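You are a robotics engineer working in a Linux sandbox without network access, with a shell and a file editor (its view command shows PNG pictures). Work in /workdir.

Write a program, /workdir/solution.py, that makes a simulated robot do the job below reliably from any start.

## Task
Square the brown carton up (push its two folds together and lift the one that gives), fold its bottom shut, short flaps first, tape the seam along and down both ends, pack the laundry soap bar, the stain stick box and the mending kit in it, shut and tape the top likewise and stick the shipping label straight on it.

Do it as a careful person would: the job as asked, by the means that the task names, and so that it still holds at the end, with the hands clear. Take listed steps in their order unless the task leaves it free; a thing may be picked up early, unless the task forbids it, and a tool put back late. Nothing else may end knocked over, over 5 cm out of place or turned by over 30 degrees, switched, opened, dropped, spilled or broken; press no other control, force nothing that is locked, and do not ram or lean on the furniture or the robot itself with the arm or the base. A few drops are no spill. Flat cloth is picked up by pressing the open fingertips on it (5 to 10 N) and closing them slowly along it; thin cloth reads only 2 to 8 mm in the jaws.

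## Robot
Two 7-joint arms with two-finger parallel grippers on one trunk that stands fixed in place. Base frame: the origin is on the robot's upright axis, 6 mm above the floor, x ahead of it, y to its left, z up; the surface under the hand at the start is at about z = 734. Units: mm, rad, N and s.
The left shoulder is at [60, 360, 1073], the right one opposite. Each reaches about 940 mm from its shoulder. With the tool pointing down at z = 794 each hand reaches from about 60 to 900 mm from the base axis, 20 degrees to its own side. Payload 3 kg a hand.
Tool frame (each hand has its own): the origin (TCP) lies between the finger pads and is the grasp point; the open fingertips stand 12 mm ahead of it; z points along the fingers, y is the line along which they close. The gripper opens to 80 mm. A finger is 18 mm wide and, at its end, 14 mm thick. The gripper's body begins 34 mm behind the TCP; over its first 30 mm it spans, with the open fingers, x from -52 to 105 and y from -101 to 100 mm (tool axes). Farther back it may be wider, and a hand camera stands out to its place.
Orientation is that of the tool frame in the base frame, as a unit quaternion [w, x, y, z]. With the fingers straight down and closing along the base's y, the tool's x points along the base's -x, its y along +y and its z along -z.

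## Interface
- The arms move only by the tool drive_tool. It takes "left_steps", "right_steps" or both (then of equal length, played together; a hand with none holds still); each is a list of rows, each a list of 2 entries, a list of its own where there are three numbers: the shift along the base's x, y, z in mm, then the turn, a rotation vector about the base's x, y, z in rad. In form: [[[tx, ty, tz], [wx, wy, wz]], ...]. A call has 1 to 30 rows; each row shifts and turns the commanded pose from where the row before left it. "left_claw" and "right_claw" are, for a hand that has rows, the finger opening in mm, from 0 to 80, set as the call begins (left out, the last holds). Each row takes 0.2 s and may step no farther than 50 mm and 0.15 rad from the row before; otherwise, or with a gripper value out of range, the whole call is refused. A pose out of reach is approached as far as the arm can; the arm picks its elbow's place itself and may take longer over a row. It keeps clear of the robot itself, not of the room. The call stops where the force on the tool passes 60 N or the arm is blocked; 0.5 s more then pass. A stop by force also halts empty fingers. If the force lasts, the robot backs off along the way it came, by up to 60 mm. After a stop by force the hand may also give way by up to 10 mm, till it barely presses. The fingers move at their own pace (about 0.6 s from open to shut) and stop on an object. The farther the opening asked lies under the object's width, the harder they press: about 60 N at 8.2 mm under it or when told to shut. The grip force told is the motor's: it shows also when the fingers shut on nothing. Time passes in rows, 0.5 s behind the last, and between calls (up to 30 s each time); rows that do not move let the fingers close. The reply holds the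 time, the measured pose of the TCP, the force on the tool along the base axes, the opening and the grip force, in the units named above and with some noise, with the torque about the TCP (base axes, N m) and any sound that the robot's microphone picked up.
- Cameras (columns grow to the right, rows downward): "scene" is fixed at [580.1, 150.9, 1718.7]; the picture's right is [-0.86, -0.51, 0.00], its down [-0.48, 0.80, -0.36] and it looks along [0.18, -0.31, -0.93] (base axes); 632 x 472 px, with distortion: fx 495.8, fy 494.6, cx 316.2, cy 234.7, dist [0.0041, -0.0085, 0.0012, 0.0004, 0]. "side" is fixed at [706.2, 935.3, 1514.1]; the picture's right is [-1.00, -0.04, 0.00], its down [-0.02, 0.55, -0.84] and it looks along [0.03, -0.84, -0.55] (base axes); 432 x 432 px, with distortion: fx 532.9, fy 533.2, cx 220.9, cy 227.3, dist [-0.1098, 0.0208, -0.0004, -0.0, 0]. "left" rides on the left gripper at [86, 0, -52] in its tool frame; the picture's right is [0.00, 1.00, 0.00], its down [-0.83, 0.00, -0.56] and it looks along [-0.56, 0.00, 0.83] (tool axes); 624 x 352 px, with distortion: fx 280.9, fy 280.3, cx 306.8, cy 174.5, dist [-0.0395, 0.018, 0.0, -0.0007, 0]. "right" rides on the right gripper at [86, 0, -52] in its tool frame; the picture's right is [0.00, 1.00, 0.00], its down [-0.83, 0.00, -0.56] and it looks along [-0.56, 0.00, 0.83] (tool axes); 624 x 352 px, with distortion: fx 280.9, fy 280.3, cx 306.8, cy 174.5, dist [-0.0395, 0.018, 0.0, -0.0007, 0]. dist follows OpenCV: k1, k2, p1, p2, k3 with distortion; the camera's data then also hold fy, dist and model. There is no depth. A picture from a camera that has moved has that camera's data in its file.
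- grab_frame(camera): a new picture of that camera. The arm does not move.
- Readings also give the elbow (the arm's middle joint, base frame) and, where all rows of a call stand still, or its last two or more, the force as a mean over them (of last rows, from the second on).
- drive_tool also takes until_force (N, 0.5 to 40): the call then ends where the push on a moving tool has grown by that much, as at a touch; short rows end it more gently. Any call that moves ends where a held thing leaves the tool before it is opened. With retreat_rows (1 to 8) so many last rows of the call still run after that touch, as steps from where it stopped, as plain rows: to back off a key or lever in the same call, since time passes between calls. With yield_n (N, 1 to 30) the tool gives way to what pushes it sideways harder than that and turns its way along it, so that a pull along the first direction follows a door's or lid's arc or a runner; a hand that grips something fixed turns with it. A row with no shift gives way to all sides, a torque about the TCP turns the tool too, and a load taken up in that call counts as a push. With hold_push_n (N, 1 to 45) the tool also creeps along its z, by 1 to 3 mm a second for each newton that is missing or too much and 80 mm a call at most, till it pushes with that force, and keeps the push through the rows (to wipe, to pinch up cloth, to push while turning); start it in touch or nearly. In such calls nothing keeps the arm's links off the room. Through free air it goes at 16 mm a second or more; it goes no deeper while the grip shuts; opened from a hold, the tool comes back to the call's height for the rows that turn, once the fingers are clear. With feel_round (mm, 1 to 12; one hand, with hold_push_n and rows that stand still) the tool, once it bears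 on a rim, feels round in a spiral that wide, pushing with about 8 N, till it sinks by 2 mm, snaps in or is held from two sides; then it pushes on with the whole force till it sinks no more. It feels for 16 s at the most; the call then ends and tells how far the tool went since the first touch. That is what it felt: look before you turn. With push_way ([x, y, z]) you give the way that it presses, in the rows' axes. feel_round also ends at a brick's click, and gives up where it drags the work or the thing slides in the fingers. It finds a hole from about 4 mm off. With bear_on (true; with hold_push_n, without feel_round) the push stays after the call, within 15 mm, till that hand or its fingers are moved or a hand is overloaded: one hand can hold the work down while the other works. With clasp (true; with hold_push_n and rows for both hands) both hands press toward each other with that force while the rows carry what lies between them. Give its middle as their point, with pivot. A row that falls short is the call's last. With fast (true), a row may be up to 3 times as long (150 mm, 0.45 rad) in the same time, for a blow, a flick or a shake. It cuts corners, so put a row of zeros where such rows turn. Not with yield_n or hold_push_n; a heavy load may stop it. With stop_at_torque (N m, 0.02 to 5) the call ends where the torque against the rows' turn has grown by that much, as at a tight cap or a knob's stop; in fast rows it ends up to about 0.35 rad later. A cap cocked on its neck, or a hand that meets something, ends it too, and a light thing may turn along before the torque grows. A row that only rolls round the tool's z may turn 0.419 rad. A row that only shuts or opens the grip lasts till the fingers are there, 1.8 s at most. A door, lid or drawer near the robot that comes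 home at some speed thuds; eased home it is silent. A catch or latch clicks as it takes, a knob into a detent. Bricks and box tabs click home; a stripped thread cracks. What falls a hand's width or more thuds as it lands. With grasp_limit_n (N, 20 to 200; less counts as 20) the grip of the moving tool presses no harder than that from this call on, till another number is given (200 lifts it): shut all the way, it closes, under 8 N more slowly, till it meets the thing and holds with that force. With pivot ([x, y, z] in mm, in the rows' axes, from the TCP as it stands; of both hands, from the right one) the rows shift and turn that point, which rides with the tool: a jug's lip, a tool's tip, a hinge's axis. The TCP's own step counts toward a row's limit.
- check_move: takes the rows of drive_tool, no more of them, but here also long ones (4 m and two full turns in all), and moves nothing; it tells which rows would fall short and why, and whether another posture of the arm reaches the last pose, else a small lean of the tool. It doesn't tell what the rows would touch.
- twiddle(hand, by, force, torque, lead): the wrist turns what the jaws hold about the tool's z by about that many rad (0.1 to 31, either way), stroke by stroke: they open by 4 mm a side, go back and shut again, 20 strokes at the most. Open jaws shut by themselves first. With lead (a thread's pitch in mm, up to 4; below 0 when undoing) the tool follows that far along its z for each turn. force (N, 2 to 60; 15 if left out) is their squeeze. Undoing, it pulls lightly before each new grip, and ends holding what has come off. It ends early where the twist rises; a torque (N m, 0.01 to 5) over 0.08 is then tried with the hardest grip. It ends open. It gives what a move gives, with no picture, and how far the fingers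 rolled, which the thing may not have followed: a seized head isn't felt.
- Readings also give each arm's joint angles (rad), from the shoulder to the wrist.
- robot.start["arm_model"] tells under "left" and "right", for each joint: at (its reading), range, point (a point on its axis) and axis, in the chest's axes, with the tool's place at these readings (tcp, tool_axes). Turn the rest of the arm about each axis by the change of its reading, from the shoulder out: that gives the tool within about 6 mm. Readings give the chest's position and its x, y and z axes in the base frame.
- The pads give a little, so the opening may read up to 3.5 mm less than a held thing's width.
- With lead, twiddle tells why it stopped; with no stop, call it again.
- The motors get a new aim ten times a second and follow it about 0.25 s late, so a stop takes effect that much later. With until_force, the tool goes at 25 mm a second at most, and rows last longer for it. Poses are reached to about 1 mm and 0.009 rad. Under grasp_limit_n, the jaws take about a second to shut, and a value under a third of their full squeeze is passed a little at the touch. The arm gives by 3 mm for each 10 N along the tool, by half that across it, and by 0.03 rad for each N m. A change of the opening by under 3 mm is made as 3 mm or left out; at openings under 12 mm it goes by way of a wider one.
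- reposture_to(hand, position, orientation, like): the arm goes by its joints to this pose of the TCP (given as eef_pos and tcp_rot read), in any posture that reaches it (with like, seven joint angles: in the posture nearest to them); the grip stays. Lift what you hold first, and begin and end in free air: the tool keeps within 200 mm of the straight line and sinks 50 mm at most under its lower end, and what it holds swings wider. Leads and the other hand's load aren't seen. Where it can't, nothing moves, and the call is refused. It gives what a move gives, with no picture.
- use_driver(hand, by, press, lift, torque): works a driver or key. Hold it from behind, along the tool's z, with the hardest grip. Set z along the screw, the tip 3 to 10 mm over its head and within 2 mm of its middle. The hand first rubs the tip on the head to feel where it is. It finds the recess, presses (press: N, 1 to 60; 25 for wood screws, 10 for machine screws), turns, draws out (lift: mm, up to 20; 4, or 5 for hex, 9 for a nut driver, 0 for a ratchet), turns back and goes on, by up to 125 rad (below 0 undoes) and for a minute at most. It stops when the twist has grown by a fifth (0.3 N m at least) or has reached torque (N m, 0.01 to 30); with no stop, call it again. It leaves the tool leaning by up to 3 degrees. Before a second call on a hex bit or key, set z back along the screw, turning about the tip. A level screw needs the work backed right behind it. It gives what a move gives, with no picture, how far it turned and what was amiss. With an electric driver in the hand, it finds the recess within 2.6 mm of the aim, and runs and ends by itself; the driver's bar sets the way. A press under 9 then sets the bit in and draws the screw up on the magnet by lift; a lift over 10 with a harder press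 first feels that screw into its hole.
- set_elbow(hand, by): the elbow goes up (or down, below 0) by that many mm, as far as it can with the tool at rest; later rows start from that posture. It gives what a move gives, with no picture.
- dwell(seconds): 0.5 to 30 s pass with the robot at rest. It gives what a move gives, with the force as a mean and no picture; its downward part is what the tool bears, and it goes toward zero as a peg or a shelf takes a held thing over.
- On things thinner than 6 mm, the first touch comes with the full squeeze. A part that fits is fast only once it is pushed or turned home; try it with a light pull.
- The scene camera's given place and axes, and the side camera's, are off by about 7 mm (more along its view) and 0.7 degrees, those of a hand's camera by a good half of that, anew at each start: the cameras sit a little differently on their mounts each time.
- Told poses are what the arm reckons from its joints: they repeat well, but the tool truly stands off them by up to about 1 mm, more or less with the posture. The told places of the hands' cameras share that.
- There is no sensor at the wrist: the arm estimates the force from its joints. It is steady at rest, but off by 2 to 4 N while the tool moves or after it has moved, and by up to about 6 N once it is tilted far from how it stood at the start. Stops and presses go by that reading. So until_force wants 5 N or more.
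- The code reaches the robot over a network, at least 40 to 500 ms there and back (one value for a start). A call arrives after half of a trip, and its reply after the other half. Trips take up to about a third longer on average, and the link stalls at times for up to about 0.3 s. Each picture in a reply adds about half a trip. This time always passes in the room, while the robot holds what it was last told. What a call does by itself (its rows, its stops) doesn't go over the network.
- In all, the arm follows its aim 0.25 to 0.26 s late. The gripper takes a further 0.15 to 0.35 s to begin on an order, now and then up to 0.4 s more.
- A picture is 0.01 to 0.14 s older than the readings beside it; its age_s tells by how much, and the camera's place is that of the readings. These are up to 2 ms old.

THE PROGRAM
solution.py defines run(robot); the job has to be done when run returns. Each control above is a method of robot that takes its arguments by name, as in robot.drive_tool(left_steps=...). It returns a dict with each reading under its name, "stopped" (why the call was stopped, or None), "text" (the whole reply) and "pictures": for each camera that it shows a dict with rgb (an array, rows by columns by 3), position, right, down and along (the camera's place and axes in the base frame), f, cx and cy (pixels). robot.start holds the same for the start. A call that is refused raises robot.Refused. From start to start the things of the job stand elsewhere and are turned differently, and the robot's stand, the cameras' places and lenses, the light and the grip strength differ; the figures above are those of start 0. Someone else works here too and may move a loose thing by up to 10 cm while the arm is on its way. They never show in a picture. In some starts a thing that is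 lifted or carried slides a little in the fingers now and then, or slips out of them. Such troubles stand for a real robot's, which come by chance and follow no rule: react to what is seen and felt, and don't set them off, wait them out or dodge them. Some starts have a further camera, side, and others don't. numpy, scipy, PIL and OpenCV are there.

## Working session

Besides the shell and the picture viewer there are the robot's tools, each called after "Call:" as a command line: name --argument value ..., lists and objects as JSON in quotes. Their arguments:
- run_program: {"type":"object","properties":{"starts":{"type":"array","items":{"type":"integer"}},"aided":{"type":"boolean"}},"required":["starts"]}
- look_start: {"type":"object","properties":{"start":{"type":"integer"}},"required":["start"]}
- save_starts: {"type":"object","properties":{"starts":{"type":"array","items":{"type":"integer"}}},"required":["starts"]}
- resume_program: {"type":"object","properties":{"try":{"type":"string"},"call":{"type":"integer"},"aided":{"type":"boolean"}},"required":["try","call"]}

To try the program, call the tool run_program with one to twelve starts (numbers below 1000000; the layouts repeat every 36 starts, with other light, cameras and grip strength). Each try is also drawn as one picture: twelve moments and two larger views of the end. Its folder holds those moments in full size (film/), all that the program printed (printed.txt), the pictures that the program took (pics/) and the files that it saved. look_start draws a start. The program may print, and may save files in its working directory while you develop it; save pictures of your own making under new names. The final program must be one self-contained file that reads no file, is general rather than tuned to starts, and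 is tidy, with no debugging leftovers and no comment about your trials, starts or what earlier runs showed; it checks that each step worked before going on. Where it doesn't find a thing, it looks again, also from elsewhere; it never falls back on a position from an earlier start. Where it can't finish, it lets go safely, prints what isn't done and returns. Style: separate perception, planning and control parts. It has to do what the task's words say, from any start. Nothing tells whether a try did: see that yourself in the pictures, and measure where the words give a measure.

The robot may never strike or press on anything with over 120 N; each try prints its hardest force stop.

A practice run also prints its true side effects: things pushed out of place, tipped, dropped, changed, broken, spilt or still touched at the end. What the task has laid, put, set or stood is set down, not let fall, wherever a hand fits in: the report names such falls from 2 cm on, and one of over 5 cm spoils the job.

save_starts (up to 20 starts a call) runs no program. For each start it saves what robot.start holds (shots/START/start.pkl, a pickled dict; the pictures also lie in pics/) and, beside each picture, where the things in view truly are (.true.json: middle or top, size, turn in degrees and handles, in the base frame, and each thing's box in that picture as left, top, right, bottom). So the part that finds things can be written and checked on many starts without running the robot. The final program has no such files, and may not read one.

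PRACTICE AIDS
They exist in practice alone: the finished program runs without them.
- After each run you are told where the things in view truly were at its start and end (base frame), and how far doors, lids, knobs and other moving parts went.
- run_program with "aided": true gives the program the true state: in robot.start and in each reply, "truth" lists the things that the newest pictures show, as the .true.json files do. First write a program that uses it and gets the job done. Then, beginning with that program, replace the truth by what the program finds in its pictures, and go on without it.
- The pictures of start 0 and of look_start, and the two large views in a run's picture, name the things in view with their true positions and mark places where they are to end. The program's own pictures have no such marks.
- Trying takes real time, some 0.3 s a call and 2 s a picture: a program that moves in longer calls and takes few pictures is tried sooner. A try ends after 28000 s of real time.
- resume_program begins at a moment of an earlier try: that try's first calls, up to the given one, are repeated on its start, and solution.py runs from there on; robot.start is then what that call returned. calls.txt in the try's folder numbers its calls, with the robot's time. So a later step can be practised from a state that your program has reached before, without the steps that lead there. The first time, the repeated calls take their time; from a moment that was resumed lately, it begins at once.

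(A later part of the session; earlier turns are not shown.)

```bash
        """Updates the standing carton's place from new views; the flaps' angles are as expected."""
        for _ in range(2):
            views = self.round_carton(height / 2 + 30)
            found = fit_standing(views, self.scene.poses[CARTON], height, long_flaps, short_flaps)
            if found:
                top = height + FLAP * cos(min(found.long_flaps, default=90))
                self.scene.set_carton(found.pose, (2 * HALF_LONG, 2 * HALF_WIDE, top))
                return found, views
        raise Failure("the carton does not stand as it should")
E
cat >> src/10_vision.py <<'E'


PARTS = {CARTON: flat_carton_parts(), GUN: GUN_PARTS, LABEL: FEEDER_PARTS, **{name: good_parts(name) for name in GOODS}}


def find(name, views, table):
    if name in GOODS:
        return find_good(name, views, table)
    return {CARTON: find_flat_carton, GUN: find_gun, LABEL: find_label, BOARD: find_board}[name](views, table)


def in_sight(name, pose, views):
    corners = pose(np.vstack([part.corners for part in PARTS[name]]))
    return any(view.at(view.seen, corners).mean() > .6 for view in views)


def track(name, pose, views):
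    """The thing's exact pose if it still lies about where it was, else None."""
    found = fit(lambda values: placed(PARTS[name], values, pose.p[2]), (*pose.p[:2], pose.yaw), vec(3, 3, .05), views)
    return flat(*found.values[:2], pose.p[2], found.values[2]) if found.support > .6 and found.count > 20 else None


def calibrate(views, mounts, carton, table, height_doubt):
    """Fits the cameras' mounts, in place, so that all views agree on the flat carton; gives its pose."""
    def model(values):
        for mount, error in zip(mounts, values[4:].reshape(-1, 6)):
            mount[:] = error
        return placed(PARTS[CARTON], values, values[3])

    spreads = np.r_[15, 15, .1, height_doubt, np.tile((3, 3, 4, .006, .006, .006), len(mounts))]
    values = fit(model, np.r_[carton.p[:2], carton.yaw, table, np.zeros(6 * len(mounts))], spreads, views, (16, 9, 5, 3)).values
    model(values)
    return flat(values[0], values[1], values[3], values[2])


def fit_tube(views, pose):
    """The opened carton's pose and the angle of its end walls in degrees, or None."""
    def model(values):
        return placed(tube_parts(values[3]), values, pose.p[2])

    guesses = [(*pose(0, y, 0)[:2], pose.yaw, angle) for y in (-40, 0, 40) for angle in rad(np.arange(10, 131, 10))]
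    found = fit(model, search(model, guesses, (10, 10, .05, .08), views), vec(15, 15, .1, .2), views)
    if found.support < .5:
        return None
    return flat(*found.values[:2], pose.p[2], found.values[2]), np.degrees(found.values[3])


Standing = namedtuple("Standing", "pose skew long_flaps")


def fit_standing(views, pose, height, long_flaps, short_flaps):
    """The standing carton's pose, how far it is out of square and its long flaps' angles; or None."""
    def model(values):
        return placed(standing_parts(height, values[3], values[4:6], values[6:]), values, pose.p[2])

    flaps = rad([*long_flaps, *short_flaps])
    guess = np.r_[pose.p[:2], wrap(pose.yaw - rad(50), np.pi) + rad(50), 0, flaps]
    rough = search(model, [guess], np.r_[10, 10, .06, 0, np.full(len(flaps), .15)], views)
    found = fit(model, rough, np.r_[15, 15, .1, .05, np.full(len(flaps), .15)], views)
    if found.support < .5:
        return None
    return Standing(flat(*found.values[:2], pose.p[2], found.values[2]), np.degrees(found.values[3]), np.degrees(found.values[4:6]))
E
PYTHONPATH=tools python3 - <<'E'
from ed import *
sub('src/25_plan.py','CARTON, GUN, LABEL, BOARD = "carton", "tape gun", "shipping label", "instruction board"\n','')
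sub('src/00_head.py','SOAP, STICK, KIT =','CARTON, GUN, LABEL, BOARD = "carton", "tape gun", "shipping label", "instruction board"\nSOAP, STICK, KIT =')
cut('src/25_plan.py','    def viewpoint','    def _squaring_strokes','''    def viewpoint(self, hand, target, azimuths, pitch, distance, obstacles):
        """A stroke to where the hand's camera sees the target, or None; earlier azimuths are preferred."""
        plan = self.choose(itertools.product(range(len(azimuths)), (0, 12, -12, 24), (1, 1.2, 1.45)),
                           lambda o: [Stroke(hand, [viewing(target, azimuths[o[0]], pitch + o[1], distance * o[2])])],
                           obstacles, lambda o: o[0] / 4 + abs(o[1]) / 30 + 2 * o[2], room=50)
        return plan and plan.strokes[0]

    def table_touch(self, is_bare):
        """Where a hand can feel the table's height."""
        spots = [pose for pose in self._places([0], (200, 400), 40)
                 if self.scene.overhang(pose, (70, 70)) < 0 and is_bare(pose(block((-25, 0, 25), (-25, 0, 25), [0])))]
        return self.choose(itertools.product(HANDS, spots), lambda o: [Stroke(o[0], [pressing(o[1].p, 0)], 14)],
                           self.scene.obstacles(), lambda o: self._distance(o[0], o[1].p) / 500, least=12)

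    def flat_carton_press(self, shift):
        """The press on the flat carton by which it is drawn along the table."""
        carton = self.scene.poses[CARTON]
        return self.choose(itertools.product(HANDS, range(-120, 61, 30)),
                           lambda o: [Stroke(o[0], [carton @ pressing(vec(0, -60, 14) + part * shift, o[1]) for part in (0, 1)], 50)],
                           self.scene.obstacles(CARTON), lambda o: abs(o[1]) / 200)

''')
sub('src/20_poses.py','def viewing(','''# Both hands' first looks: x, half the distance between the hands, their turn inward and their tilt.
SURVEY = [(400, 270, 0, 0), (520, 240, 45, 12), (640, 210, 85, 0)]
# Looks for a missing thing: the shift from where it is expected, azimuth, pitch and distance.
SEARCH = [((0, 0), 0, 70, 330), ((0, 0), -50, 60, 380), ((0, 0), 50, 60, 380), ((-150, 0), 0, 85, 420),
          ((0, 200), 0, 70, 420), ((0, -200), 0, 70, 420), ((150, 0), -20, 60, 420)]


def viewing(''')
E
cat > src/40_job.py <<'E'


# ----------------------------------------------------------------------------
# The job
# ----------------------------------------------------------------------------

def needed(plan, what):
    if plan is None:
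        raise Failure(f"no way was found to {what}")
    return plan


def both(frame, pose_of, stations):
    return {hand: [frame @ pose_of(hand, station) for station in stations] for hand in HANDS}


class Job:
    def __init__(self, robot):
        self.scene = Scene()
        self.planner = Planner(robot.start, self.scene)
        self.arms = Arms(robot, self.planner)
        self.eyes = Eyes(robot, self.arms)
        self.gun_home = None
        self.packer = None

    @property
    def carton(self):
        return self.scene.poses[CARTON]

    def steps(self):
        return [("find the things", self.eyes.survey),
                ("square the carton up", self.square_up),
                ("stand it bottom up", self.stand_up),
                ("fold the bottom's short flaps", lambda: self.fold_short_flaps(OPEN_HEIGHT)),
                ("fold the bottom's long flaps", lambda: self.fold_long_flaps(OPEN_HEIGHT)),
                ("tape the bottom", lambda: self.tape(OPEN_HEIGHT)),
                ("turn the carton over", self.turn_over),
                ("pack the goods", self.pack),
                ("fold the top's short flaps", lambda: self.fold_short_flaps(SHUT_HEIGHT)),
                ("fold the top's long flaps", lambda: self.fold_long_flaps(SHUT_HEIGHT)),
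                ("tape the top", lambda: self.tape(SHUT_HEIGHT)),
                ("stick the label on", self.stick_label)]

    # Sliding things along the table

    def drag(self, stroke, force):
        self.arms.travel(stroke, *[self.arms.parking(hand) for hand in HANDS if hand != stroke.hand], above=40)
        self.arms.go(stroke.hand, stroke.poses[0] + 3 * Z, step=8, rest=2)
        if self.arms.press(stroke.hand, force, 14):
            self.arms.shift([stroke.hand], stroke.poses[-1].p - stroke.poses[0].p, step=10)
        self.arms.shift([stroke.hand], 60 * Z, step=20)

    def make_room(self):
        """Shifts the flat carton, and what else is in the way, till the hands fit beside its folds."""
        for _ in range(5):
            plan = self.planner.squaring([0 * X])
            if plan:
                return plan
            in_the_way, plan = self.planner.making_room()
            for name in in_the_way:
                if name == GUN:
                    self.lay_gun_aside(plan.strokes)
                else:
                    self.drag(needed(self.planner.dragging_aside(name, plan.strokes), f"move the {name} aside").strokes[0], 4)
                    self.eyes.seek(name)
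            if not in_the_way:
                self.drag(needed(self.planner.flat_carton_press(plan.option[0]), "shift the carton").strokes[0], 6)
                self.scene.poses[CARTON] = self.carton @ Pose(plan.option[0])
            self.look_over_flat_carton()
        raise Failure("no room could be made beside the carton's folds")

    def look_over_flat_carton(self):
        self.arms.travel(*[Stroke(hand, [viewing(self.carton(0, y, 0), 0, 66, 360)]) for hand, y in zip(HANDS, (130, -270))])
        self.eyes.update([self.eyes.snap(hand) for hand in HANDS], CARTON, GUN, *GOODS)

    # Squaring

    def square_up(self):
        for _ in range(5):
            plan = self.make_room()
            self.arms.travel(*plan.strokes[1:3], above=110)
            if not self.eyes.update([self.eyes.snap(hand) for hand in HANDS], CARTON, GUN, *GOODS):
                self.open_out(*plan.option[1:])
                return self.set_creases()
        raise Failure("the things round the carton do not stay put")

    def open_out(self, x, slide):
        """Pushes the folds together and lifts the right one till the walls stand upright."""
        def folds(angles, off=0.):
            return both(self.carton, lambda hand, angle: raising(x, angle, slide, off)[hand], angles)

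        self.arms.move({hand: [way[0] + 12 * Z] for hand, way in folds([2], 16).items()}, step=12)
        self.arms.move(folds([2], 16), step=4)
        self.arms.move(folds([2]), step=3)
        self.arms.move(folds(np.linspace(4, 90, 36)), rest=1)
        self.scene.set_carton(self.carton @ Pose(-Y * slide), Planner.TUBE)
        self.arms.go("right", self.carton @ racking(90), step=4, twist=.06, rest=2)
        self.arms.shift(["left"], self.carton.R @ vec(0, 12, 12), step=6)
        self.arms.shift(["left"], self.carton.R @ vec(0, 30, 110), step=25)
        self.arms.shift(["left"], self.carton.R @ vec(-60, 150, 80))

    def set_creases(self):
        """Racks the tube past square, for as long as it takes to rest square."""
        hold = 5
        for _ in range(4):
            self.arms.go("right", *[self.carton @ racking(angle) for angle in range(95, 136, 5)], step=10)
            self.arms.wait(hold)
            self.arms.go("right", *[self.carton @ racking(angle, 0, 6) for angle in range(130, 59, -10)], step=12)
            self.arms.shift(["right"], self.carton.R @ vec(0, -15, 60), step=20)
            pose, angle = needed(fit_tube(self.eyes.round_carton(80), self.carton), "see the opened carton")
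            self.scene.set_carton(pose, Planner.TUBE)
            if angle > 86:
                return
            hold = 60
            self.arms.travel(Stroke("right", [pose @ racking(angle, 8, 45)]), self.arms.parking("left"))
            self.arms.go("right", pose @ racking(angle, 4, 12), step=10)
            self.arms.go("right", pose @ racking(angle, 4), *[pose @ racking(a) for a in np.linspace(angle, 90, 3)], step=4)
        raise Failure("the carton does not stay square")

    # Turning the carton

    def tumble(self, plan, size):
        """Clasps the carton between the hands, gives it a quarter turn and sets it down."""
        goal, way, contact, roll = plan.option
        grip = Pose(contact, turn(Y * rad(roll)))
        resting = tumbling(self.carton, goal, size, way, 0)

        def clasp(middles, off):
            return {hand: [middle @ grip @ clasping(hand, size[1] / 2 + off) for middle in middles] for hand in HANDS}

        def squeeze():
            return (self.arms.force("left") - self.arms.force("right")) @ self.carton.R[:, 1] / 2

        self.arms.travel(*plan.strokes[1:3])
        self.arms.move(clasp(resting[:1], 6), step=6, rest=2)
        free = squeeze()
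        for off in range(-5, -18, -2):
            self.arms.move(clasp(resting[:1], off), step=3, rest=2)
            if squeeze() - free > 6.5:
                break
        else:
            raise Failure("the hands do not get hold of the carton")
        self.arms.move(clasp(tumbling(self.carton, goal, size, way, 20), off), step=20, twist=.09)
        self.arms.move(clasp([resting[-1] + -1.5 * Z], off), step=3)
        self.arms.move(clasp([resting[-1] + -1.5 * Z], 22), step=5)
        self.scene.set_carton(goal, size[::-1])

    def stand_up(self):
        self.tumble(needed(self.planner.standing_up(), "stand the carton up"), Planner.TUBE)
        self.scene.set_carton(self.carton @ flat(0, 0, 0, np.pi / 2), Planner.STANDING + FLAP * Z)
        self.eyes.measure_standing(OPEN_HEIGHT, (0, 0), (0, 0))

    def turn_over(self):
        plan = needed(self.planner.flipping(0), "turn the carton over")
        self.tumble(plan, Planner.STANDING)
        self.tumble(needed(self.planner.flipping(1, plan.option[1]), "turn the carton over"), Planner.STANDING[::-1])
        self.eyes.measure_standing(SHUT_HEIGHT, (0, 0), (0, 0))
        goal, self.packer = needed(self.planner.packing_place(), "reach into the carton").option
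        self.swing_to(goal, SHUT_HEIGHT)
        self.eyes.measure_standing(SHUT_HEIGHT, (0, 0), (0, 0))

    def swing_to(self, goal, height):
        """Slides and turns the standing carton by one of its raised long flaps."""
        stroke = needed(self.planner.turning(goal, height), "turn the carton round").strokes[0]
        hand = stroke.hand
        self.arms.travel(stroke, *[self.arms.parking(other) for other in HANDS if other != hand], above=55)
        self.arms.go(hand, stroke.poses[0], step=15)
        self.arms.jaws(hand, 0, limit=25)
        self.arms.go(hand, *stroke.poses, step=18, twist=.1)
        self.arms.jaws(hand, 40)
        self.arms.shift([hand], 60 * Z, step=25)
        self.scene.poses[CARTON] = goal

    # Flaps

    def fold_short_flaps(self, height):
        facing = {hand: self.planner.short_flap_facing(hand, self.carton) for hand in HANDS}

        def flaps(angles):
            return both(self.carton, lambda hand, angle: on_short_flap(hand, facing[hand], height, angle), angles)

        self.arms.travel(*[Stroke(hand, way) for hand, way in flaps((-25, 90, 160)).items()], above=75)
        self.arms.move(flaps([-25]), step=20)
        self.arms.move(flaps(np.linspace(-10, 158, 22)))
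        self.arms.wait(5)
        self.arms.move(flaps(range(145, 54, -15)))
        self.arms.shift(HANDS, 90 * Z, step=25)
        self.eyes.measure_standing(height, (0, 0))

    def fold_long_flaps(self, height):
        def flaps(angles, radius=55):
            return both(self.carton, lambda hand, angle: on_long_flap(hand, height, angle, radius), angles)

        self.swing_to(needed(self.planner.taping_place(height), "tape the carton").option, height)
        self.eyes.measure_standing(height, (0, 0))
        self.arms.travel(*[Stroke(hand, way, 60) for hand, way in flaps((-28, 95), 65).items()])
        self.arms.move(flaps(range(-10, 31, 8), 62), rest=2)
        self.arms.move(flaps(np.linspace(38, 97, 9)), rest=2)
        self.arms.wait(15)
        self.arms.move(flaps(range(85, 9, -15)))
        self.arms.shift(HANDS, 60 * Z, step=25)
        self.eyes.measure_standing(height, (50, 50))

    # Tape

    def take_gun(self):
        """Grips the gun by its handle and lifts it; gives the hand's pose in the gun's frame."""
        for _ in range(5):
            plan = needed(self.planner.gun_grip(), "take the tape gun")
            self.arms.travel(plan.strokes[0])
            if self.eyes.update([self.eyes.snap("right")], GUN):
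                self.gun_home = None
                continue
            grip = self.scene.poses[GUN] @ plan.option
            self.arms.go("right", grip + 45 * Z, grip, step=12)
            self.arms.jaws("right", 0)
            if 16 < self.arms.gap("right") < 28:
                self.gun_home = self.gun_home or self.scene.poses[GUN]
                self.arms.shift(["right"], 90 * Z, step=20)
                return plan.option
            self.arms.jaws("right", 56)
            self.arms.shift(["right"], 90 * Z, step=20)
        raise Failure("the tape gun could not be gripped")

    def put_gun(self, place, hold):
        stroke = Stroke("right", [place @ hold], 22, carried(GUN_BALLS, hold.inverse()))
        self.arms.travel(stroke, above=50, without=[GUN], twist=.11, open_jaws=False)
        self.arms.go("right", place @ hold + 10 * Z, step=12)
        self.arms.go("right", place @ hold + -1 * Z, step=3)
        self.arms.jaws("right", 56)
        self.arms.shift(["right"], 90 * Z, step=25)
        self.scene.poses[GUN] = place

    def lay_gun_aside(self, strokes):
        hold, gun = self.take_gun(), self.scene.poses[GUN]
        places = [gun + distance * vec(-.3, -1, 0) for distance in range(20, 131, 10)]
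        self.put_gun(next((place for place in places if self.planner.room_left_by(GUN, place, strokes) > 20), places[-1]), hold)

    def tape(self, height):
        arms, top = self.arms, self.carton + Z * height

        def roll(stations, step):
            arms.go("right", *[top @ gun_at(*station) @ hold for station in stations], step=step, twist=.05, rest=2)

        arms.travel(Stroke("left", [top @ straddling(0), top @ steadying(0)]), arms.parking("right"), above=95)
        arms.go("left", top @ straddling(10), step=10)
        arms.go("left", top @ straddling(-11), step=4, rest=2)
        self.scene.set_carton(self.carton, (2 * HALF_LONG, 2 * HALF_WIDE, height))
        hold = self.take_gun()
        place = self.scene.poses[GUN]
        stroke = self.planner.tape_stroke(self.carton, height, hold)
        arms.travel(stroke, without=[GUN], twist=.11, open_jaws=False)
        roll(TAPE_APPROACH, 25)
        roll(TAPE_UP, 4)
        arms.go("left", top @ straddling(15), top @ straddling(40) + top.R @ vec(0, 70, 0), top @ steadying(25), jaws={"left": 60}, step=20)
        arms.go("left", top @ steadying(-4), step=5, rest=2)
        roll(TAPE_ALONG, 9)
        roll(TAPE_DOWN, 4)
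        arms.heard = ""
        roll(TAPE_CUT, 5)
        roll(TAPE_LEAVE[:1], 5)
        roll(TAPE_LEAVE[1:], 25)
        if "snap" not in arms.heard:
            raise Failure("the tape was not cut")
        self.put_gun(place if height == OPEN_HEIGHT else self.gun_home, hold)
        arms.shift(["left"], 60 * Z, step=20)
        self.eyes.measure_standing(height)

    # Packing

    def pack(self):
        waiting = list(GOODS)
        for _ in range(14):
            if not waiting:
                return
            names = waiting[:-1] or waiting
            plans = {name: self.planner.good_grip(self.packer, name) for name in names}
            name = next((name for name in names if plans[name]), None)
            if name is None:
                self.drag(needed(self.planner.dragging_free(self.packer, names[0]), f"take the {names[0]}").strokes[0], 4)
                self.eyes.seek(names[0])
            elif self.take_good(name, plans[name], waiting) and self.stow(name, plans[name].option[1]):
                waiting.remove(name)
                del self.scene.poses[name]
        raise Failure("not packed: " + ", ".join(waiting))

    def take_good(self, name, plan, loose):
        hand, (end, lean) = self.packer, plan.option
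        self.arms.travel(plan.strokes[0], *[self.arms.parking(other) for other in HANDS if other != hand])
        known = self.scene.poses[name]
        if self.eyes.update([self.eyes.snap(hand)], *loose):
            return False
        pose = self.scene.poses[name]
        grip = flat(*pose.p, known.yaw + wrap(pose.yaw - known.yaw, np.pi) + end) @ holding_good(name, lean)
        self.arms.go(hand, grip + 45 * Z, grip, step=10)
        held = self.grip_gently(hand, GOODS[name][1], name == SOAP)
        if not held:
            self.arms.jaws(hand, GOODS[name][1] + 12)
        self.arms.shift([hand], 40 * Z, step=10)
        return held

    def grip_gently(self, hand, width, firm):
        """Closes the jaws bit by bit till they just hold, so that a light box is not dented."""
        if firm:
            self.arms.jaws(hand, width - 2.5)
            return self.arms.squeeze(hand) > 8
        ask = width + 1
        for _ in range(10):
            self.arms.jaws(hand, width + 4.5)
            self.arms.jaws(hand, ask)
            force, gap = self.arms.squeeze(hand), self.arms.gap(hand)
            if force > 4:
                return True
            if gap < width - 3:
                break
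            ask = gap - .65 if force < .5 else gap + force / 10 - .55
        return False

    def stow(self, name, lean):
        hand, size = self.packer, GOODS[name]
        way = [self.carton @ stowing(name, up) for up in (215, 20, 0)]
        load = carried(edge_balls(size, 0), holding_good(name, lean).inverse())
        self.arms.travel(Stroke(hand, way, size[1], load), without=[name], twist=.11, open_jaws=False)
        self.eyes.snap(hand)
        self.arms.go(hand, way[1], step=9)
        self.arms.go(hand, way[2], step=3, rest=2)
        self.arms.jaws(hand, size[1] + 7)
        self.arms.go(hand, way[0], step=12)
        self.eyes.snap(hand)
        return True

    # Label

    def stick_label(self):
        arms = self.arms
        self.eyes.seek(LABEL)
        plan = needed(self.planner.labelling(), "take the label")
        (hand, swing), stroke = plan.option, plan.strokes[0]
        peel = [self.scene.poses[LABEL] @ pose for pose in peeling(swing)]
        spot = self.planner.label_spot(1)
        lay = [spot @ pose for pose in laying(swing)]
        arms.travel(stroke, *[arms.parking(other) for other in HANDS if other != hand])
        arms.go(hand, peel[1], step=8)
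        arms.jaws(hand, 0, limit=25)
        arms.go(hand, *peel[2:], step=5)
        arms.travel(Stroke(hand, lay, 0, LABEL_BALLS), twist=.1, open_jaws=False)
        self.eyes.snap(hand)
        arms.go(hand, *lay, step=4, rest=2)
        arms.jaws(hand, 14)
        arms.shift([hand], -25 * lay[-1].R[:, 2], step=4)
        arms.shift([hand], 50 * Z, step=15)
        arms.travel(Stroke(hand, [spot @ pressing(X * 38, 0)], 24), above=30)
        for x in (38, 0, -38):
            arms.go(hand, spot @ pressing(vec(x, 0, 18), 0), step=20)
            arms.go(hand, spot @ pressing(vec(x, 0, -5), 0), step=5, rest=2)
            arms.go(hand, spot @ pressing(vec(x, 0, 18), 0), step=20)
        self.eyes.measure_standing(SHUT_HEIGHT)

    def withdraw(self):
        self.arms.park(*HANDS)


def run(robot):
    job = Job(robot)
    steps = job.steps()
    for done, (_, step) in enumerate(steps):
        try:
            step()
        except (Failure, robot.Refused) as trouble:
            print(f"Stopped: {trouble}. Not done: " + "; ".join(name for name, _ in steps[done:]) + ".")
            break
    job.withdraw()
E
cat > dev/hooks.py <<'E'


# ======== DEV ONLY ========
import builtins, pickle, sys, time, traceback, base64, zlib
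np.set_printoptions(precision=2, suppress=True, linewidth=170)
_L=open('log.txt','w')
def print(*a,**k): builtins.print(*a,file=_L,flush=True)
def fm(v,n=0): return ','.join(f'{x:.{n}f}' for x in v)
def ps(p): return 'None' if p is None else f'{p.p[0]:.1f},{p.p[1]:.1f},{np.degrees(p.yaw):.1f}'
def _where():
    f=sys._getframe(2); names=[]
    while f and f.f_code.co_name!='run':
        if f.f_code.co_name not in ('move','go','shift','<lambda>','<listcomp>','call','wrapped'): names.append(f.f_code.co_name)
        f=f.f_back
    return '<'.join(names[:2])
def _truth(T):
    o=[]; a={}
    for t in T:
        n=t['name']
        if 'now' in t and n.startswith('brown'): a[''.join(w[0] for w in n.split()[2:4])]=t['now']
        elif not n.startswith('brown carton '): o.append(f"{n.split()[1][:5]}:{fm(t['centre'])}/{t['yaw']:.0f}"+(f"/t{t['tilt']:.0f}" if t.get('tilt',0)>2 else ''))
    return ' '.join(o)+' '+' '.join(f'{k}={a[k]:.0f}' for k in sorted(a,key=lambda k:k[1:]+k[0]) if abs(a[k])>1.5)
class Spy:
    def __init__(s,robot,n): s.r=robot; s.n=n; s.start=robot.start; s.Refused=robot.Refused; s.job=None; s.t=0
    def __getattr__(s,name):
        def call(**k):
            w=_where()
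            try: rep=getattr(s.r,name)(**k)
            except s.Refused as e: s.n+=1; print(f'[{s.n}] {w} {name} REFUSED',str(e)[:200]); raise
            s.n+=1
            if name=='grab_frame':
                p=rep['pictures'][k['camera']]; T=rep.get('truth') or []; T=T.get('things',T) if isinstance(T,dict) else T
                cv2.imwrite(f'v{s.n:03d}.png',p['rgb'][:,:,::-1]); h=k['camera']
                pickle.dump(dict({a:b for a,b in p.items() if a!='rgb'},truth=T,hand=h,where=w,gap=s.job.arms.gap(h) if h in HANDS else 0,state=_state(s.job)),open(f'v{s.n:03d}.pkl','wb'))
                print(f'[{s.n}] {w} PIC {h}',_truth(T)); return rep
            hs=[h for h in HANDS if h+'_steps' in k or k.get('hand')==h] or HANDS; s.t=rep['time']
            extra=[l for l in rep['text'].split('\n') if l and not l.startswith(('left_','right_','time','chest','stops so','hardest'))]
            print(f"[{s.n}] {rep['time']:.0f}s {w}",name[:6] if name!='drive_tool' else '',*[f"|{h[0]} {fm(rep[h+'_eef_pos'])} F{fm(rep[h+'_force'])} g{rep[h+'_finger_gap']:.1f}"+(f"/{rep[h+'_grasp_force']:.1f}" if rep[h+'_grasp_force']>.4 else '')+(' q'+fm(rep[h+'_joint angles'],1) if 'travel' in w or extra else '') for h in hs],*[e[:150] for e in extra])
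            return rep
        return call
def _state(job):
    P=lambda p: None if p is None else (p.p.tolist(),p.R.tolist())
    sc=job.scene
    return dict(table=float(sc.table),top=None if sc.top is None else sc.top.tolist(),poses={n:P(p) for n,p in sc.poses.items()},shape=[[list(map(float,v)) for v in b] for b in sc.shapes[CARTON]],
                mounts={h:m.tolist() for h,m in job.eyes.mounts.items()},chroma={h:np.array(m).tolist() for h,m in job.eyes.chroma.items()},aim={h:P(p) for h,p in job.arms.aim.items()},home=P(job.gun_home),packer=job.packer)
def _restore(job,d):
    P=lambda p: None if p is None else Pose(p[0],np.array(p[1]))
    sc=job.scene; sc.table=d['table']; sc.top=np.float32(d['top']); sc.poses={n:P(p) for n,p in d['poses'].items()}; sc.shapes[CARTON]=[tuple(map(np.array,b)) for b in d['shape']]
    for h in HANDS: job.eyes.mounts[h][:]=d['mounts'][h]; job.eyes.chroma[h]=np.array(d['chroma'][h]); job.arms.aim[h]=P(d['aim'][h])
    job.gun_home=P(d['home']); job.packer=d['packer']
def _show(x):
    if isinstance(x,Pose): return ps(x)
    if isinstance(x,Plan): return _show(x.option)
    if isinstance(x,(tuple,list)): return '('+' '.join(map(_show,x[:6]))+')'
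    if isinstance(x,float): return f'{x:.2f}'
    return str(x)
def _trace(owner,name):
    f=owner[name] if isinstance(owner,dict) else getattr(owner,name)
    def wrapped(*a,**k):
        t=time.process_time(); r=f(*a,**k); t=time.process_time()-t
        print('    ',name,*[x for x in a if isinstance(x,str)],'->',_show(r),f'{t:.0f}s' if t>2 else ''); return r
    owner.__setitem__(name,wrapped) if isinstance(owner,dict) else setattr(owner,name,wrapped)
for _n in TRACE:
    if _n in globals(): _trace(globals(),_n)
    else:
        for _c in (Planner,Job,Eyes):
            if hasattr(_c,_n): _trace(_c,_n)
def run(robot):
    spy=Spy(robot,RESUME['call'] if RESUME else 0)
    if RESUME: spy.start=dict(RESUME['start'],**robot.start)
    job=spy.job=Job(spy); steps=job.steps(); first=0; t0=time.time(); msg='ALL DONE'
    if RESUME: _restore(job,RESUME); first=RESUME['step']
    try:
        for k in range(first,min(len(steps),LAST+1)+1):
            pickle.dump(dict(_state(job),call=spy.n,step=k,start={'arm_model':spy.start['arm_model']}),open(f'state{k}.pkl','wb'))
            if k>=len(steps) or k>LAST: break
            print(f'=== STEP {k} {steps[k][0]} call {spy.n} real {time.time()-t0:.0f}s cpu {time.process_time():.0f}s'); steps[k][1]()
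        if LAST>=len(steps)-1: job.withdraw()
    except Exception as e:
        msg=f'FAILED step {k} call {spy.n}: {type(e).__name__} {str(e)[:150]}'; print(msg); print(''.join(traceback.format_exc().splitlines(True)[-12:]))
        print('AIM',{h:(job.arms.aim[h].p,job.arms.joints(h)) for h in HANDS})
    builtins.print(msg,f'sim {spy.t:.0f}s real {time.time()-t0:.0f}s')
E
cat > build <<'E'
#!/usr/bin/env python3
"""build [final] [last=N] [from=RUNPREFIX:STEP] [extra=file]"""
import sys,glob,pickle
a=dict(x.split('=') if '=' in x else (x,1) for x in sys.argv[1:])
s=''.join(open(f).read() for f in sorted(glob.glob('/workdir/src/*.py')))
if 'final' not in a:
    R=None
    if 'from' in a:
        r,k=a['from'].split(':'); d=glob.glob(f'/workdir/runs/{r}')+glob.glob(f'/workdir/runs/{r}*'); R=pickle.load(open(f'{d[0]}/state{k}.pkl','rb')); print('resume',d[0].split('/')[-1],'call',R['call'])
    s+=f"\n\narray=np.array\nRESUME={R!r}\nLAST={a.get('last',99)}\nWHY=0\nTRACE={open('/workdir/dev/trace.txt').read().split()!r}\n"
    if 'extra' in a: s+=open(a['extra']).read()
    s+=open('/workdir/dev/hooks.py').read()
compile(s,'solution.py','exec'); open('/workdir/solution.py','w').write(s)
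E
chmod +x build; echo "find track calibrate fit_tube fit_standing making_room standing_up flipping taping_place packing_place good_grip labelling _touch_table" > dev/trace.txt
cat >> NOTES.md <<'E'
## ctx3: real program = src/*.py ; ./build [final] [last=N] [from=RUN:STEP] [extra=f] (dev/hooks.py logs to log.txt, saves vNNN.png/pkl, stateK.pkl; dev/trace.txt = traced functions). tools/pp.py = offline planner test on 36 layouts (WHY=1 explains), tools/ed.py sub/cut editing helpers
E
./build last=3
```

```text
(no output)
```

Call:
run_program --starts '[5]' --aided true

```text
start 5: the program ran to its end; ended at 393 s after 90 calls; force stops 0; side effects: none; picture: runs/034_start5/film.png
truly, at the start (base frame, mm): brown carton middle [677.0, -107.0, 746.0], turned -87.0 degrees; laundry soap bar middle [543.0, 58.0, 761.0], turned 34.0 degrees; brown carton inside top [633.0, -109.0, 832.0], turned -87.0 degrees; stain stick box middle [539.0, 174.0, 762.0], turned -4.0 degrees; mending kit middle [695.0, 101.0, 758.0], turned 112.0 degrees; shipping label middle [794.0, 155.0, 819.0], turned -87.0 degrees; brown carton back bottom flap middle [592.0, -281.0, 755.0], turned to 0.0 degrees (shut 90.0, open 0.0); brown carton right bottom flap middle [598.0, -316.0, 749.0], turned to -0.0 degrees (shut 90.0, open 0.0); brown carton back wall middle [686.0, -276.0, 755.0], turned to 178.0 degrees (shut 90.0, open 0.0); brown carton front bottom flap middle [583.0, -111.0, 746.0], turned to 0.0 degrees (shut 90.0, open 0.0); brown carton left bottom flap middle [586.0, -76.0, 752.0], turned to 0.0 degrees (shut 90.0, open 0.0); brown carton right wall middle [687.0, -312.0, 749.0], turned to 2.0 degrees (shut 90.0, open 0.0); brown carton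 left wall middle [675.0, -71.0, 752.0], turned to 2.0 degrees (shut 90.0, open 0.0); brown carton back top flap middle [779.0, -272.0, 755.0], turned to 0.0 degrees (shut 90.0, open 0.0); label feeder middle [820.0, 156.0, 781.0], turned -87.0 degrees; brown carton right top flap middle [777.0, -307.0, 749.0], turned to -0.0 degrees (shut 90.0, open 0.0)
truly, at the end (base frame, mm): brown carton middle [680.0, -202.0, 746.0], turned -86.0 degrees; laundry soap bar middle [543.0, 58.0, 761.0], turned 34.0 degrees; brown carton inside top [636.0, -204.0, 832.0], turned -86.0 degrees; stain stick box middle [539.0, 174.0, 762.0], turned -4.0 degrees; mending kit middle [695.0, 101.0, 758.0], turned 112.0 degrees; shipping label middle [794.0, 155.0, 819.0], turned -87.0 degrees; brown carton back wall middle [690.0, -361.0, 809.0], turned to 159.5 degrees (shut 90.0, open 0.0); brown carton back bottom flap middle [597.0, -366.0, 809.0], turned to 0.1 degrees (shut 90.0, open 0.0); brown carton back top flap middle [784.0, -355.0, 809.0], turned to 0.1 degrees (shut 90.0, open 0.0); brown carton right wall middle [693.0, -402.0, 775.0], turned to 20.5 degrees (shut 90.0, open 0.0); brown carton left wall middle [678.0, -161.0, 779.0], turned to 20.5 degrees (shut 90.0, open 0.0); brown carton right bottom flap middle [603.0, -407.0, 775.0], turned to -0.0 degrees (shut 90.0, open 0.0); brown carton right top flap middle [783.0, -396.0, 775.0], turned to -0.0 degrees (shut 90.0, open 0.0); brown carton left bottom flap middle [588.0, -166.0, 779.0], turned to 0.0 degrees (shut 90.0, open 0.0); brown carton left top flap middle [768.0, -155.0, 779.0], turned to 0.0 degrees (shut 90.0, open 0.0); brown carton front bottom flap middle [587.0, -208.0, 746.0], turned to 0.0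 degrees (shut 90.0, open 0.0)
truly, parts that move: brown carton back bottom flap turns from 90 (shut) to 0 (open) degrees: 0 at the start, 0 to 0.1 on the way, 0.1 at the end; brown carton right bottom flap turns from 90 (shut) to 0 (open) degrees: -0 at the start, -0 to -0 on the way, -0 at the end; brown carton back wall turns from 90 (shut) to 0 (open) degrees: 178 at the start, 85.8 to 178 on the way, 159.5 at the end; brown carton front bottom flap turns from 90 (shut) to 0 (open) degrees: 0 at the start, 0 to 0 on the way, 0 at the end; brown carton left bottom flap turns from 90 (shut) to 0 (open) degrees: 0 at the start, 0 to 0 on the way, 0 at the end; brown carton right wall turns from 90 (shut) to 0 (open) degrees: 2 at the start, 2 to 94.2 on the way, 20.5 at the end; brown carton left wall turns from 90 (shut) to 0 (open) degrees: 2 at the start, 2 to 94.2 on the way, 20.5 at the end; brown carton back top flap turns from 90 (shut) to 0 (open) degrees: 0 at the start, 0 to 0.1 on the way, 0.1 at the end
FAILED step 1 call 90: Failure the carton does not stay square sim 393s real 251s
```

```bash
cd /workdir && cut -c1-190 $(./last)/log.txt | sed -n 1,75p
```

```text
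=== STEP 0 find the things call 0 real 0s cpu 1s
[1] 2s travel<survey  |l 400,121,1039 F2,-1,-2 g79.9 q0.3,-0.4,0.3,2.5,0.1,1.0,0.5 |r 400,-420,1040 F1,-1,-1 g79.9 q-0.1,-0.6,-0.1,2.7,-0.1,1.0,-0.1 left joints allow a turn about the tool's
[2] 3s travel<survey  |l 400,119,1041 F1,-1,-2 g79.9 q0.3,-0.4,0.3,2.5,0.1,1.0,0.5 |r 400,-420,1041 F0,-1,-1 g79.9 q-0.1,-0.6,-0.1,2.7,-0.1,1.0,-0.1 left joints allow a turn about the tool's
[3] snap<survey PIC left carto:677,-107,746/-87 soap:543,58,761/34 stick:539,174,762/-4 kit:695,101,758/112 label:794,155,819/-87 bw=178 lw=2 rw=2
[4] snap<survey PIC right carto:677,-107,746/-87 soap:543,58,761/34 stick:539,174,762/-4 kit:695,101,758/112 label:794,155,819/-87 bw=178 lw=2 rw=2
[5] 6s travel<survey  |l 519,60,1041 F-0,-1,-1 g79.9 q0.3,0.2,0.3,1.9,-0.1,1.3,-0.2 |r 519,-419,1041 F-2,-0,1 g79.9 q0.1,-0.1,-0.1,2.3,-0.2,1.1,-0.8 left joints allow a turn about the tool's
[6] 7s travel<survey  |l 521,61,1039 F-0,-1,-2 g79.9 q0.3,0.2,0.3,1.9,-0.1,1.3,-0.1 |r 521,-420,1040 F-1,-0,1 g79.9 q0.1,-0.1,-0.1,2.3,-0.2,1.1,-0.8 left joints allow a turn about the tool's
[7] snap<survey PIC left carto:677,-107,746/-87 soap:543,58,761/34 stick:539,174,762/-4 kit:695,101,758/112 label:794,155,819/-87 tape:723,-541,773/13 bw=178 lw=2 rw=2
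[8] snap<survey PIC right carto:677,-107,746/-87 soap:543,58,761/34 stick:539,174,762/-4 kit:695,101,758/112 label:794,155,819/-87 tape:723,-541,773/13 bw=178 lw=2 rw=2
[9] 10s travel<survey  |l 641,30,1040 F2,-1,0 g79.9 q0.2,0.4,0.3,1.6,-0.1,1.1,-0.9 |r 641,-390,1040 F-1,-1,-1 g79.9 q0.1,0.1,-0.1,2.0,0.0,1.0,-1.5 left joints allow a turn about the tool's z
[10] 11s travel<survey  |l 639,30,1040 F2,1,-0 g79.9 q0.2,0.4,0.3,1.6,-0.2,1.1,-0.9 |r 640,-390,1040 F-0,-1,-1 g79.9 q0.1,0.1,-0.1,2.0,0.0,1.0,-1.5 left joints allow a turn about the tool's 
[11] snap<survey PIC left carto:677,-107,746/-87 soap:543,58,761/34 stick:539,174,762/-4 kit:695,101,758/112 label:794,155,819/-87 tape:723,-541,773/13 bw=178 lw=2 rw=2
[12] snap<survey PIC right carto:677,-107,746/-87 soap:543,58,761/34 stick:539,174,762/-4 kit:695,101,758/112 label:794,155,819/-87 tape:723,-541,773/13 bw=178 lw=2 rw=2
     calibrate -> 675.4,-106.0,3.3 
     find instruction board -> 979.3,-304.8,0.8 
     find tape gun -> 721.7,-540.0,13.0 
     find shipping label -> None 
     find laundry soap bar -> 539.7,58.0,34.2 
     find stain stick box -> 535.6,173.2,-3.1 
     find mending kit -> 690.9,101.2,112.1 
[13] 18s travel<_touch_table  |l 635,294,794 F0,-2,-1 g13.7 q0.1,0.5,-0.0,2.1,0.0,0.5,0.1 left joints allow a turn about the tool's z of: [4.363, -2.618]
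[14] 20s travel<_touch_table  |l 635,294,793 F0,-1,-2 g13.7 q0.1,0.6,-0.0,2.1,0.0,0.5,0.1 left joints allow a turn about the tool's z of: [4.363, -2.618]
[15] 21s _touch_table<survey  |l 635,295,771 F1,-0,-1 g13.7 q0.1,0.6,-0.0,2.1,0.0,0.5,0.1 left joints allow a turn about the tool's z of: [4.363, -2.618]
[16] 23s _touch_table<survey  |l 635,295,756 F2,-1,-1 g13.7 q0.1,0.6,-0.0,2.1,0.0,0.4,0.1 left joints allow a turn about the tool's z of: [4.363, -2.618] stopped in row 8 (left hand): the fo
[17] 25s _touch_table<survey  |l 635,294,816 F1,0,-3 g13.7 q0.1,0.5,-0.0,2.1,0.0,0.5,0.1 left joints allow a turn about the tool's z of: [4.363, -2.618]
     _touch_table -> 744.50 
     calibrate -> 675.6,-105.9,3.3 
     find instruction board -> 979.3,-314.4,1.3 
     find tape gun -> 721.7,-540.3,13.1 
     find shipping label -> None 
     find laundry soap bar -> 540.3,57.8,34.1 
     find stain stick box -> 536.3,173.3,-3.2 
     find mending kit -> 691.2,101.4,111.9 
[18] 31s travel<park  |r 379,-600,1075 F0,1,-1 g79.9 q-0.3,-0.5,-0.3,2.5,-0.2,1.1,-0.5 right joints allow a turn about the tool's z of: [2.793, -3.84]
[19] 32s travel<park  |r 380,-600,1074 F-1,1,-0 g79.9 q-0.3,-0.5,-0.3,2.5,-0.2,1.1,-0.5 right joints allow a turn about the tool's z of: [2.793, -3.84]
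[20] 34s travel<look  |l 634,194,983 F1,-1,-1 g79.6 q0.2,0.4,0.1,1.8,0.0,1.3,0.2 left joints allow a turn about the tool's z of: [4.014, -1.92]
[21] 36s travel<look  |l 633,194,983 F0,-1,-1 g79.6 q0.2,0.4,0.1,1.8,0.0,1.3,0.2 left joints allow a turn about the tool's z of: [4.014, -1.92]
[22] snap<look PIC left carto:677,-107,746/-87 soap:543,58,761/34 stick:539,174,762/-4 kit:695,101,758/112 label:794,155,819/-87 feede:820,156,781/-87 lw=2
     find shipping label -> 792.0,152.3,3.4 
=== STEP 1 square the carton up call 22 real 31s cpu 9s
[23] 40s travel<square_up  |l 668,31,868 F-2,-1,-1 g35.8 q0.2,0.7,0.3,1.7,-0.1,0.7,-1.0 |r 692,-365,884 F-0,-0,0 g79.9 q-0.0,0.5,-0.0,1.9,0.4,0.8,-0.4 left joints allow a turn about the tool
[24] 41s travel<square_up  |l 668,31,868 F-2,-1,-1 g35.8 q0.2,0.7,0.3,1.7,-0.1,0.7,-1.0 |r 690,-367,883 F1,0,0 g79.9 q-0.0,0.5,-0.0,1.9,0.4,0.8,-0.4 left joints allow a turn about the tool's
[25] snap<square_up PIC left carto:677,-107,746/-87 soap:543,58,761/34 stick:539,174,762/-4 kit:695,101,758/112 label:794,155,819/-87 bw=178 lw=2 rw=2
[26] snap<square_up PIC right carto:677,-107,746/-87 soap:543,58,761/34 stick:539,174,762/-4 kit:695,101,758/112 label:794,155,819/-87 bw=178 lw=2 rw=2
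     track carton -> 675.4,-107.0,3.1 
     track laundry soap bar -> 540.4,59.1,33.6 
[27] 44s open_out<square_up  |l 668,30,770 F0,-0,0 g35.8 q0.2,0.9,0.3,1.6,-0.2,0.6,-1.0 |r 689,-367,785 F1,-1,0 g79.9 q-0.0,0.7,-0.0,1.8,0.4,0.7,-0.4 left joints allow a turn about the tool'
[28] 45s open_out<square_up  |l 668,30,758 F-1,-1,-1 g35.8 q0.2,0.9,0.3,1.6,-0.2,0.6,-1.0 |r 689,-368,774 F-1,1,0 g79.9 q-0.1,0.7,0.0,1.8,0.4,0.7,-0.5 left joints allow a turn about the tool
[29] 47s open_out<square_up  |l 671,22,757 F-1,15,1 g35.8 q0.2,0.9,0.3,1.6,-0.2,0.6,-1.0 |r 689,-361,774 F0,-17,0 g80.1 q-0.0,0.7,-0.0,1.8,0.4,0.6,-0.4 left joints allow a turn about the too
[30] 54s open_out<square_up  |l 675,-102,759 F-2,-0,-2 g35.8 q0.3,1.1,0.5,1.4,-0.1,0.5,-1.0 |r 690,-367,935 F-1,-3,-2 g79.9 q-0.0,0.4,-0.0,1.9,0.3,0.9,-0.3 left joints allow a turn about the
[31] 56s open_out<square_up  |l 676,-101,776 F1,-1,-2 g35.8 q0.0,1.2,0.7,1.5,-0.0,0.4,-1.2 |r 687,-324,941 F1,-3,-1 g79.9 q0.0,0.4,-0.0,1.9,0.3,0.9,-0.3 left joints allow a turn about the to
[32] 58s open_out<square_up  |r 688,-320,939 F-4,-4,21 g79.7 q0.1,0.4,-0.1,1.9,0.1,0.8,-0.0 right joints allow a turn about the tool's z of: [2.618, -4.189]
[33] 59s open_out<square_up  |l 674,-90,788 F-1,-1,-0 g35.8 q0.0,1.1,0.7,1.5,-0.0,0.4,-1.2 left joints allow a turn about the tool's z of: [2.967, -3.84]
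[34] 61s open_out<square_up  |l 672,-59,898 F-1,-3,-1 g35.8 q-0.1,0.9,0.8,1.7,0.0,0.5,-1.2 left joints allow a turn about the tool's z of: [2.967, -3.84]
[35] 62s open_out<square_up  |l 606,87,978 F-1,-1,-1 g35.8 q-0.8,0.5,1.2,2.2,0.3,0.5,-1.4 left joints allow a turn about the tool's z of: [3.142, -3.84]
[36] 66s set_creases<square_up  |r 680,-199,882 F-0,-2,-1 g79.9 q0.3,0.5,-0.0,1.9,0.0,0.8,0.2 right joints allow a turn about the tool's z of: [2.443, -4.363]
[37] 72s wait<set_creases dwell |l 606,87,978 F-1,-1,0 g35.8 |r 680,-199,882 F-0,-2,-0 g79.9
[38] 77s set_creases<square_up  |r 690,-404,909 F0,1,-0 g79.9 q0.0,0.4,-0.1,1.9,0.1,0.8,-0.2 right joints allow a turn about the tool's z of: [2.793, -4.014]
[39] 79s set_creases<square_up  |r 691,-419,970 F0,-2,-1 g79.9 q0.0,0.4,-0.1,1.9,0.1,0.9,-0.2 right joints allow a turn about the tool's z of: [2.793, -3.665]
[40] 82s travel<look  |l 558,-86,1103 F-0,-0,-2 g79.9 q0.1,0.4,0.8,1.6,-0.3,1.1,0.0 |r 556,-386,1102 F0,-1,-1 g79.9 q0.0,-0.2,-0.1,2.3,0.1,1.0,-1.0 left joints allow a turn about the tool's 
[41] 83s travel<look  |l 556,-88,1105 F-1,-0,-1 g79.9 q0.1,0.4,0.8,1.6,-0.3,1.1,0.0 |r 556,-387,1105 F0,0,-1 g79.9 q0.0,-0.2,-0.1,2.2,0.1,1.0,-1.0 left joints allow a turn about the tool's z
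[42] snap<look PIC left carto:681,-218,746/-86 soap:543,58,761/34 stick:539,174,762/-4 kit:695,101,758/112 label:794,155,819/-87 bw=148 lw=32 rw=32
[43] snap<look PIC right carto:681,-218,746/-86 soap:543,58,761/34 stick:539,174,762/-4 kit:695,101,758/112 label:794,155,819/-87 bw=148 lw=32 rw=32
     fit_tube -> (679.8,-218.6,4.5 30.82) 
[44] 88s travel<set_creases  |l 379,459,1075 F0,-1,-1 g79.9 q-0.4,-0.7,0.1,2.7,0.0,1.1,-0.3 |r 698,-454,890 F-1,-0,2 g79.9 q0.0,0.5,-0.2,1.8,0.1,0.8,-0.3 left joints allow a turn about the t
[45] 89s travel<set_creases  |l 380,460,1075 F-0,-2,-1 g79.9 q-0.4,-0.7,0.1,2.7,0.0,1.1,-0.3 |r 698,-454,890 F-1,-1,0 g79.9 q0.0,0.5,-0.2,1.8,0.1,0.8,-0.3 left joints allow a turn about the 
[46] 90s set_creases<square_up  |r 697,-450,858 F-0,-2,0 g79.9 q0.0,0.6,-0.2,1.9,0.1,0.7,-0.3 right joints allow a turn about the tool's z of: [2.793, -4.014]
[47] 97s set_creases<square_up  |r 692,-369,911 F-1,-1,0 g79.9 q0.1,0.4,-0.2,1.9,0.1,0.8,-0.2 right joints allow a turn about the tool's z of: [2.793, -4.014]
[48] 101s set_creases<square_up  |r 687,-301,929 F0,-2,-0 g79.9 q0.2,0.4,-0.1,1.9,0.1,0.8,-0.0 right joints allow a turn about the tool's z of: [2.618, -4.189]
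[49] 105s set_creases<square_up  |r 676,-181,884 F-0,-1,1 g79.9 q0.4,0.5,-0.1,1.9,0.1,0.8,0.2 right joints allow a turn about the tool's z of: [2.443, -4.363]
[50] 136s wait<set_creases dwell |l 380,460,1075 F0,-2,-2 g79.9 |r 676,-181,884 F-0,-1,1 g79.9
[51] 166s wait<set_creases dwell |l 380,460,1075 F0,-2,-2 g79.9 |r 676,-181,884 F-0,-1,1 g79.9
[52] 172s set_creases<square_up  |r 692,-386,912 F-1,-0,0 g79.9 q0.1,0.4,-0.2,1.9,0.1,0.8,-0.2 right joints allow a turn about the tool's z of: [2.793, -4.014]
[53] 173s set_creases<square_up  |r 693,-400,972 F-0,0,-0 g79.9 q0.1,0.4,-0.2,1.9,0.1,0.9,-0.2 right joints allow a turn about the tool's z of: [2.793, -3.665]
[54] 178s travel<look  |l 553,-68,1104 F1,-1,-1 g79.9 q0.1,0.3,0.7,1.7,-0.2,1.1,-0.1 |r 554,-368,1105 F1,-1,0 g79.9 q0.1,-0.2,-0.1,2.3,0.1,1.0,-1.0 left joints allow a turn about the tool's 
```

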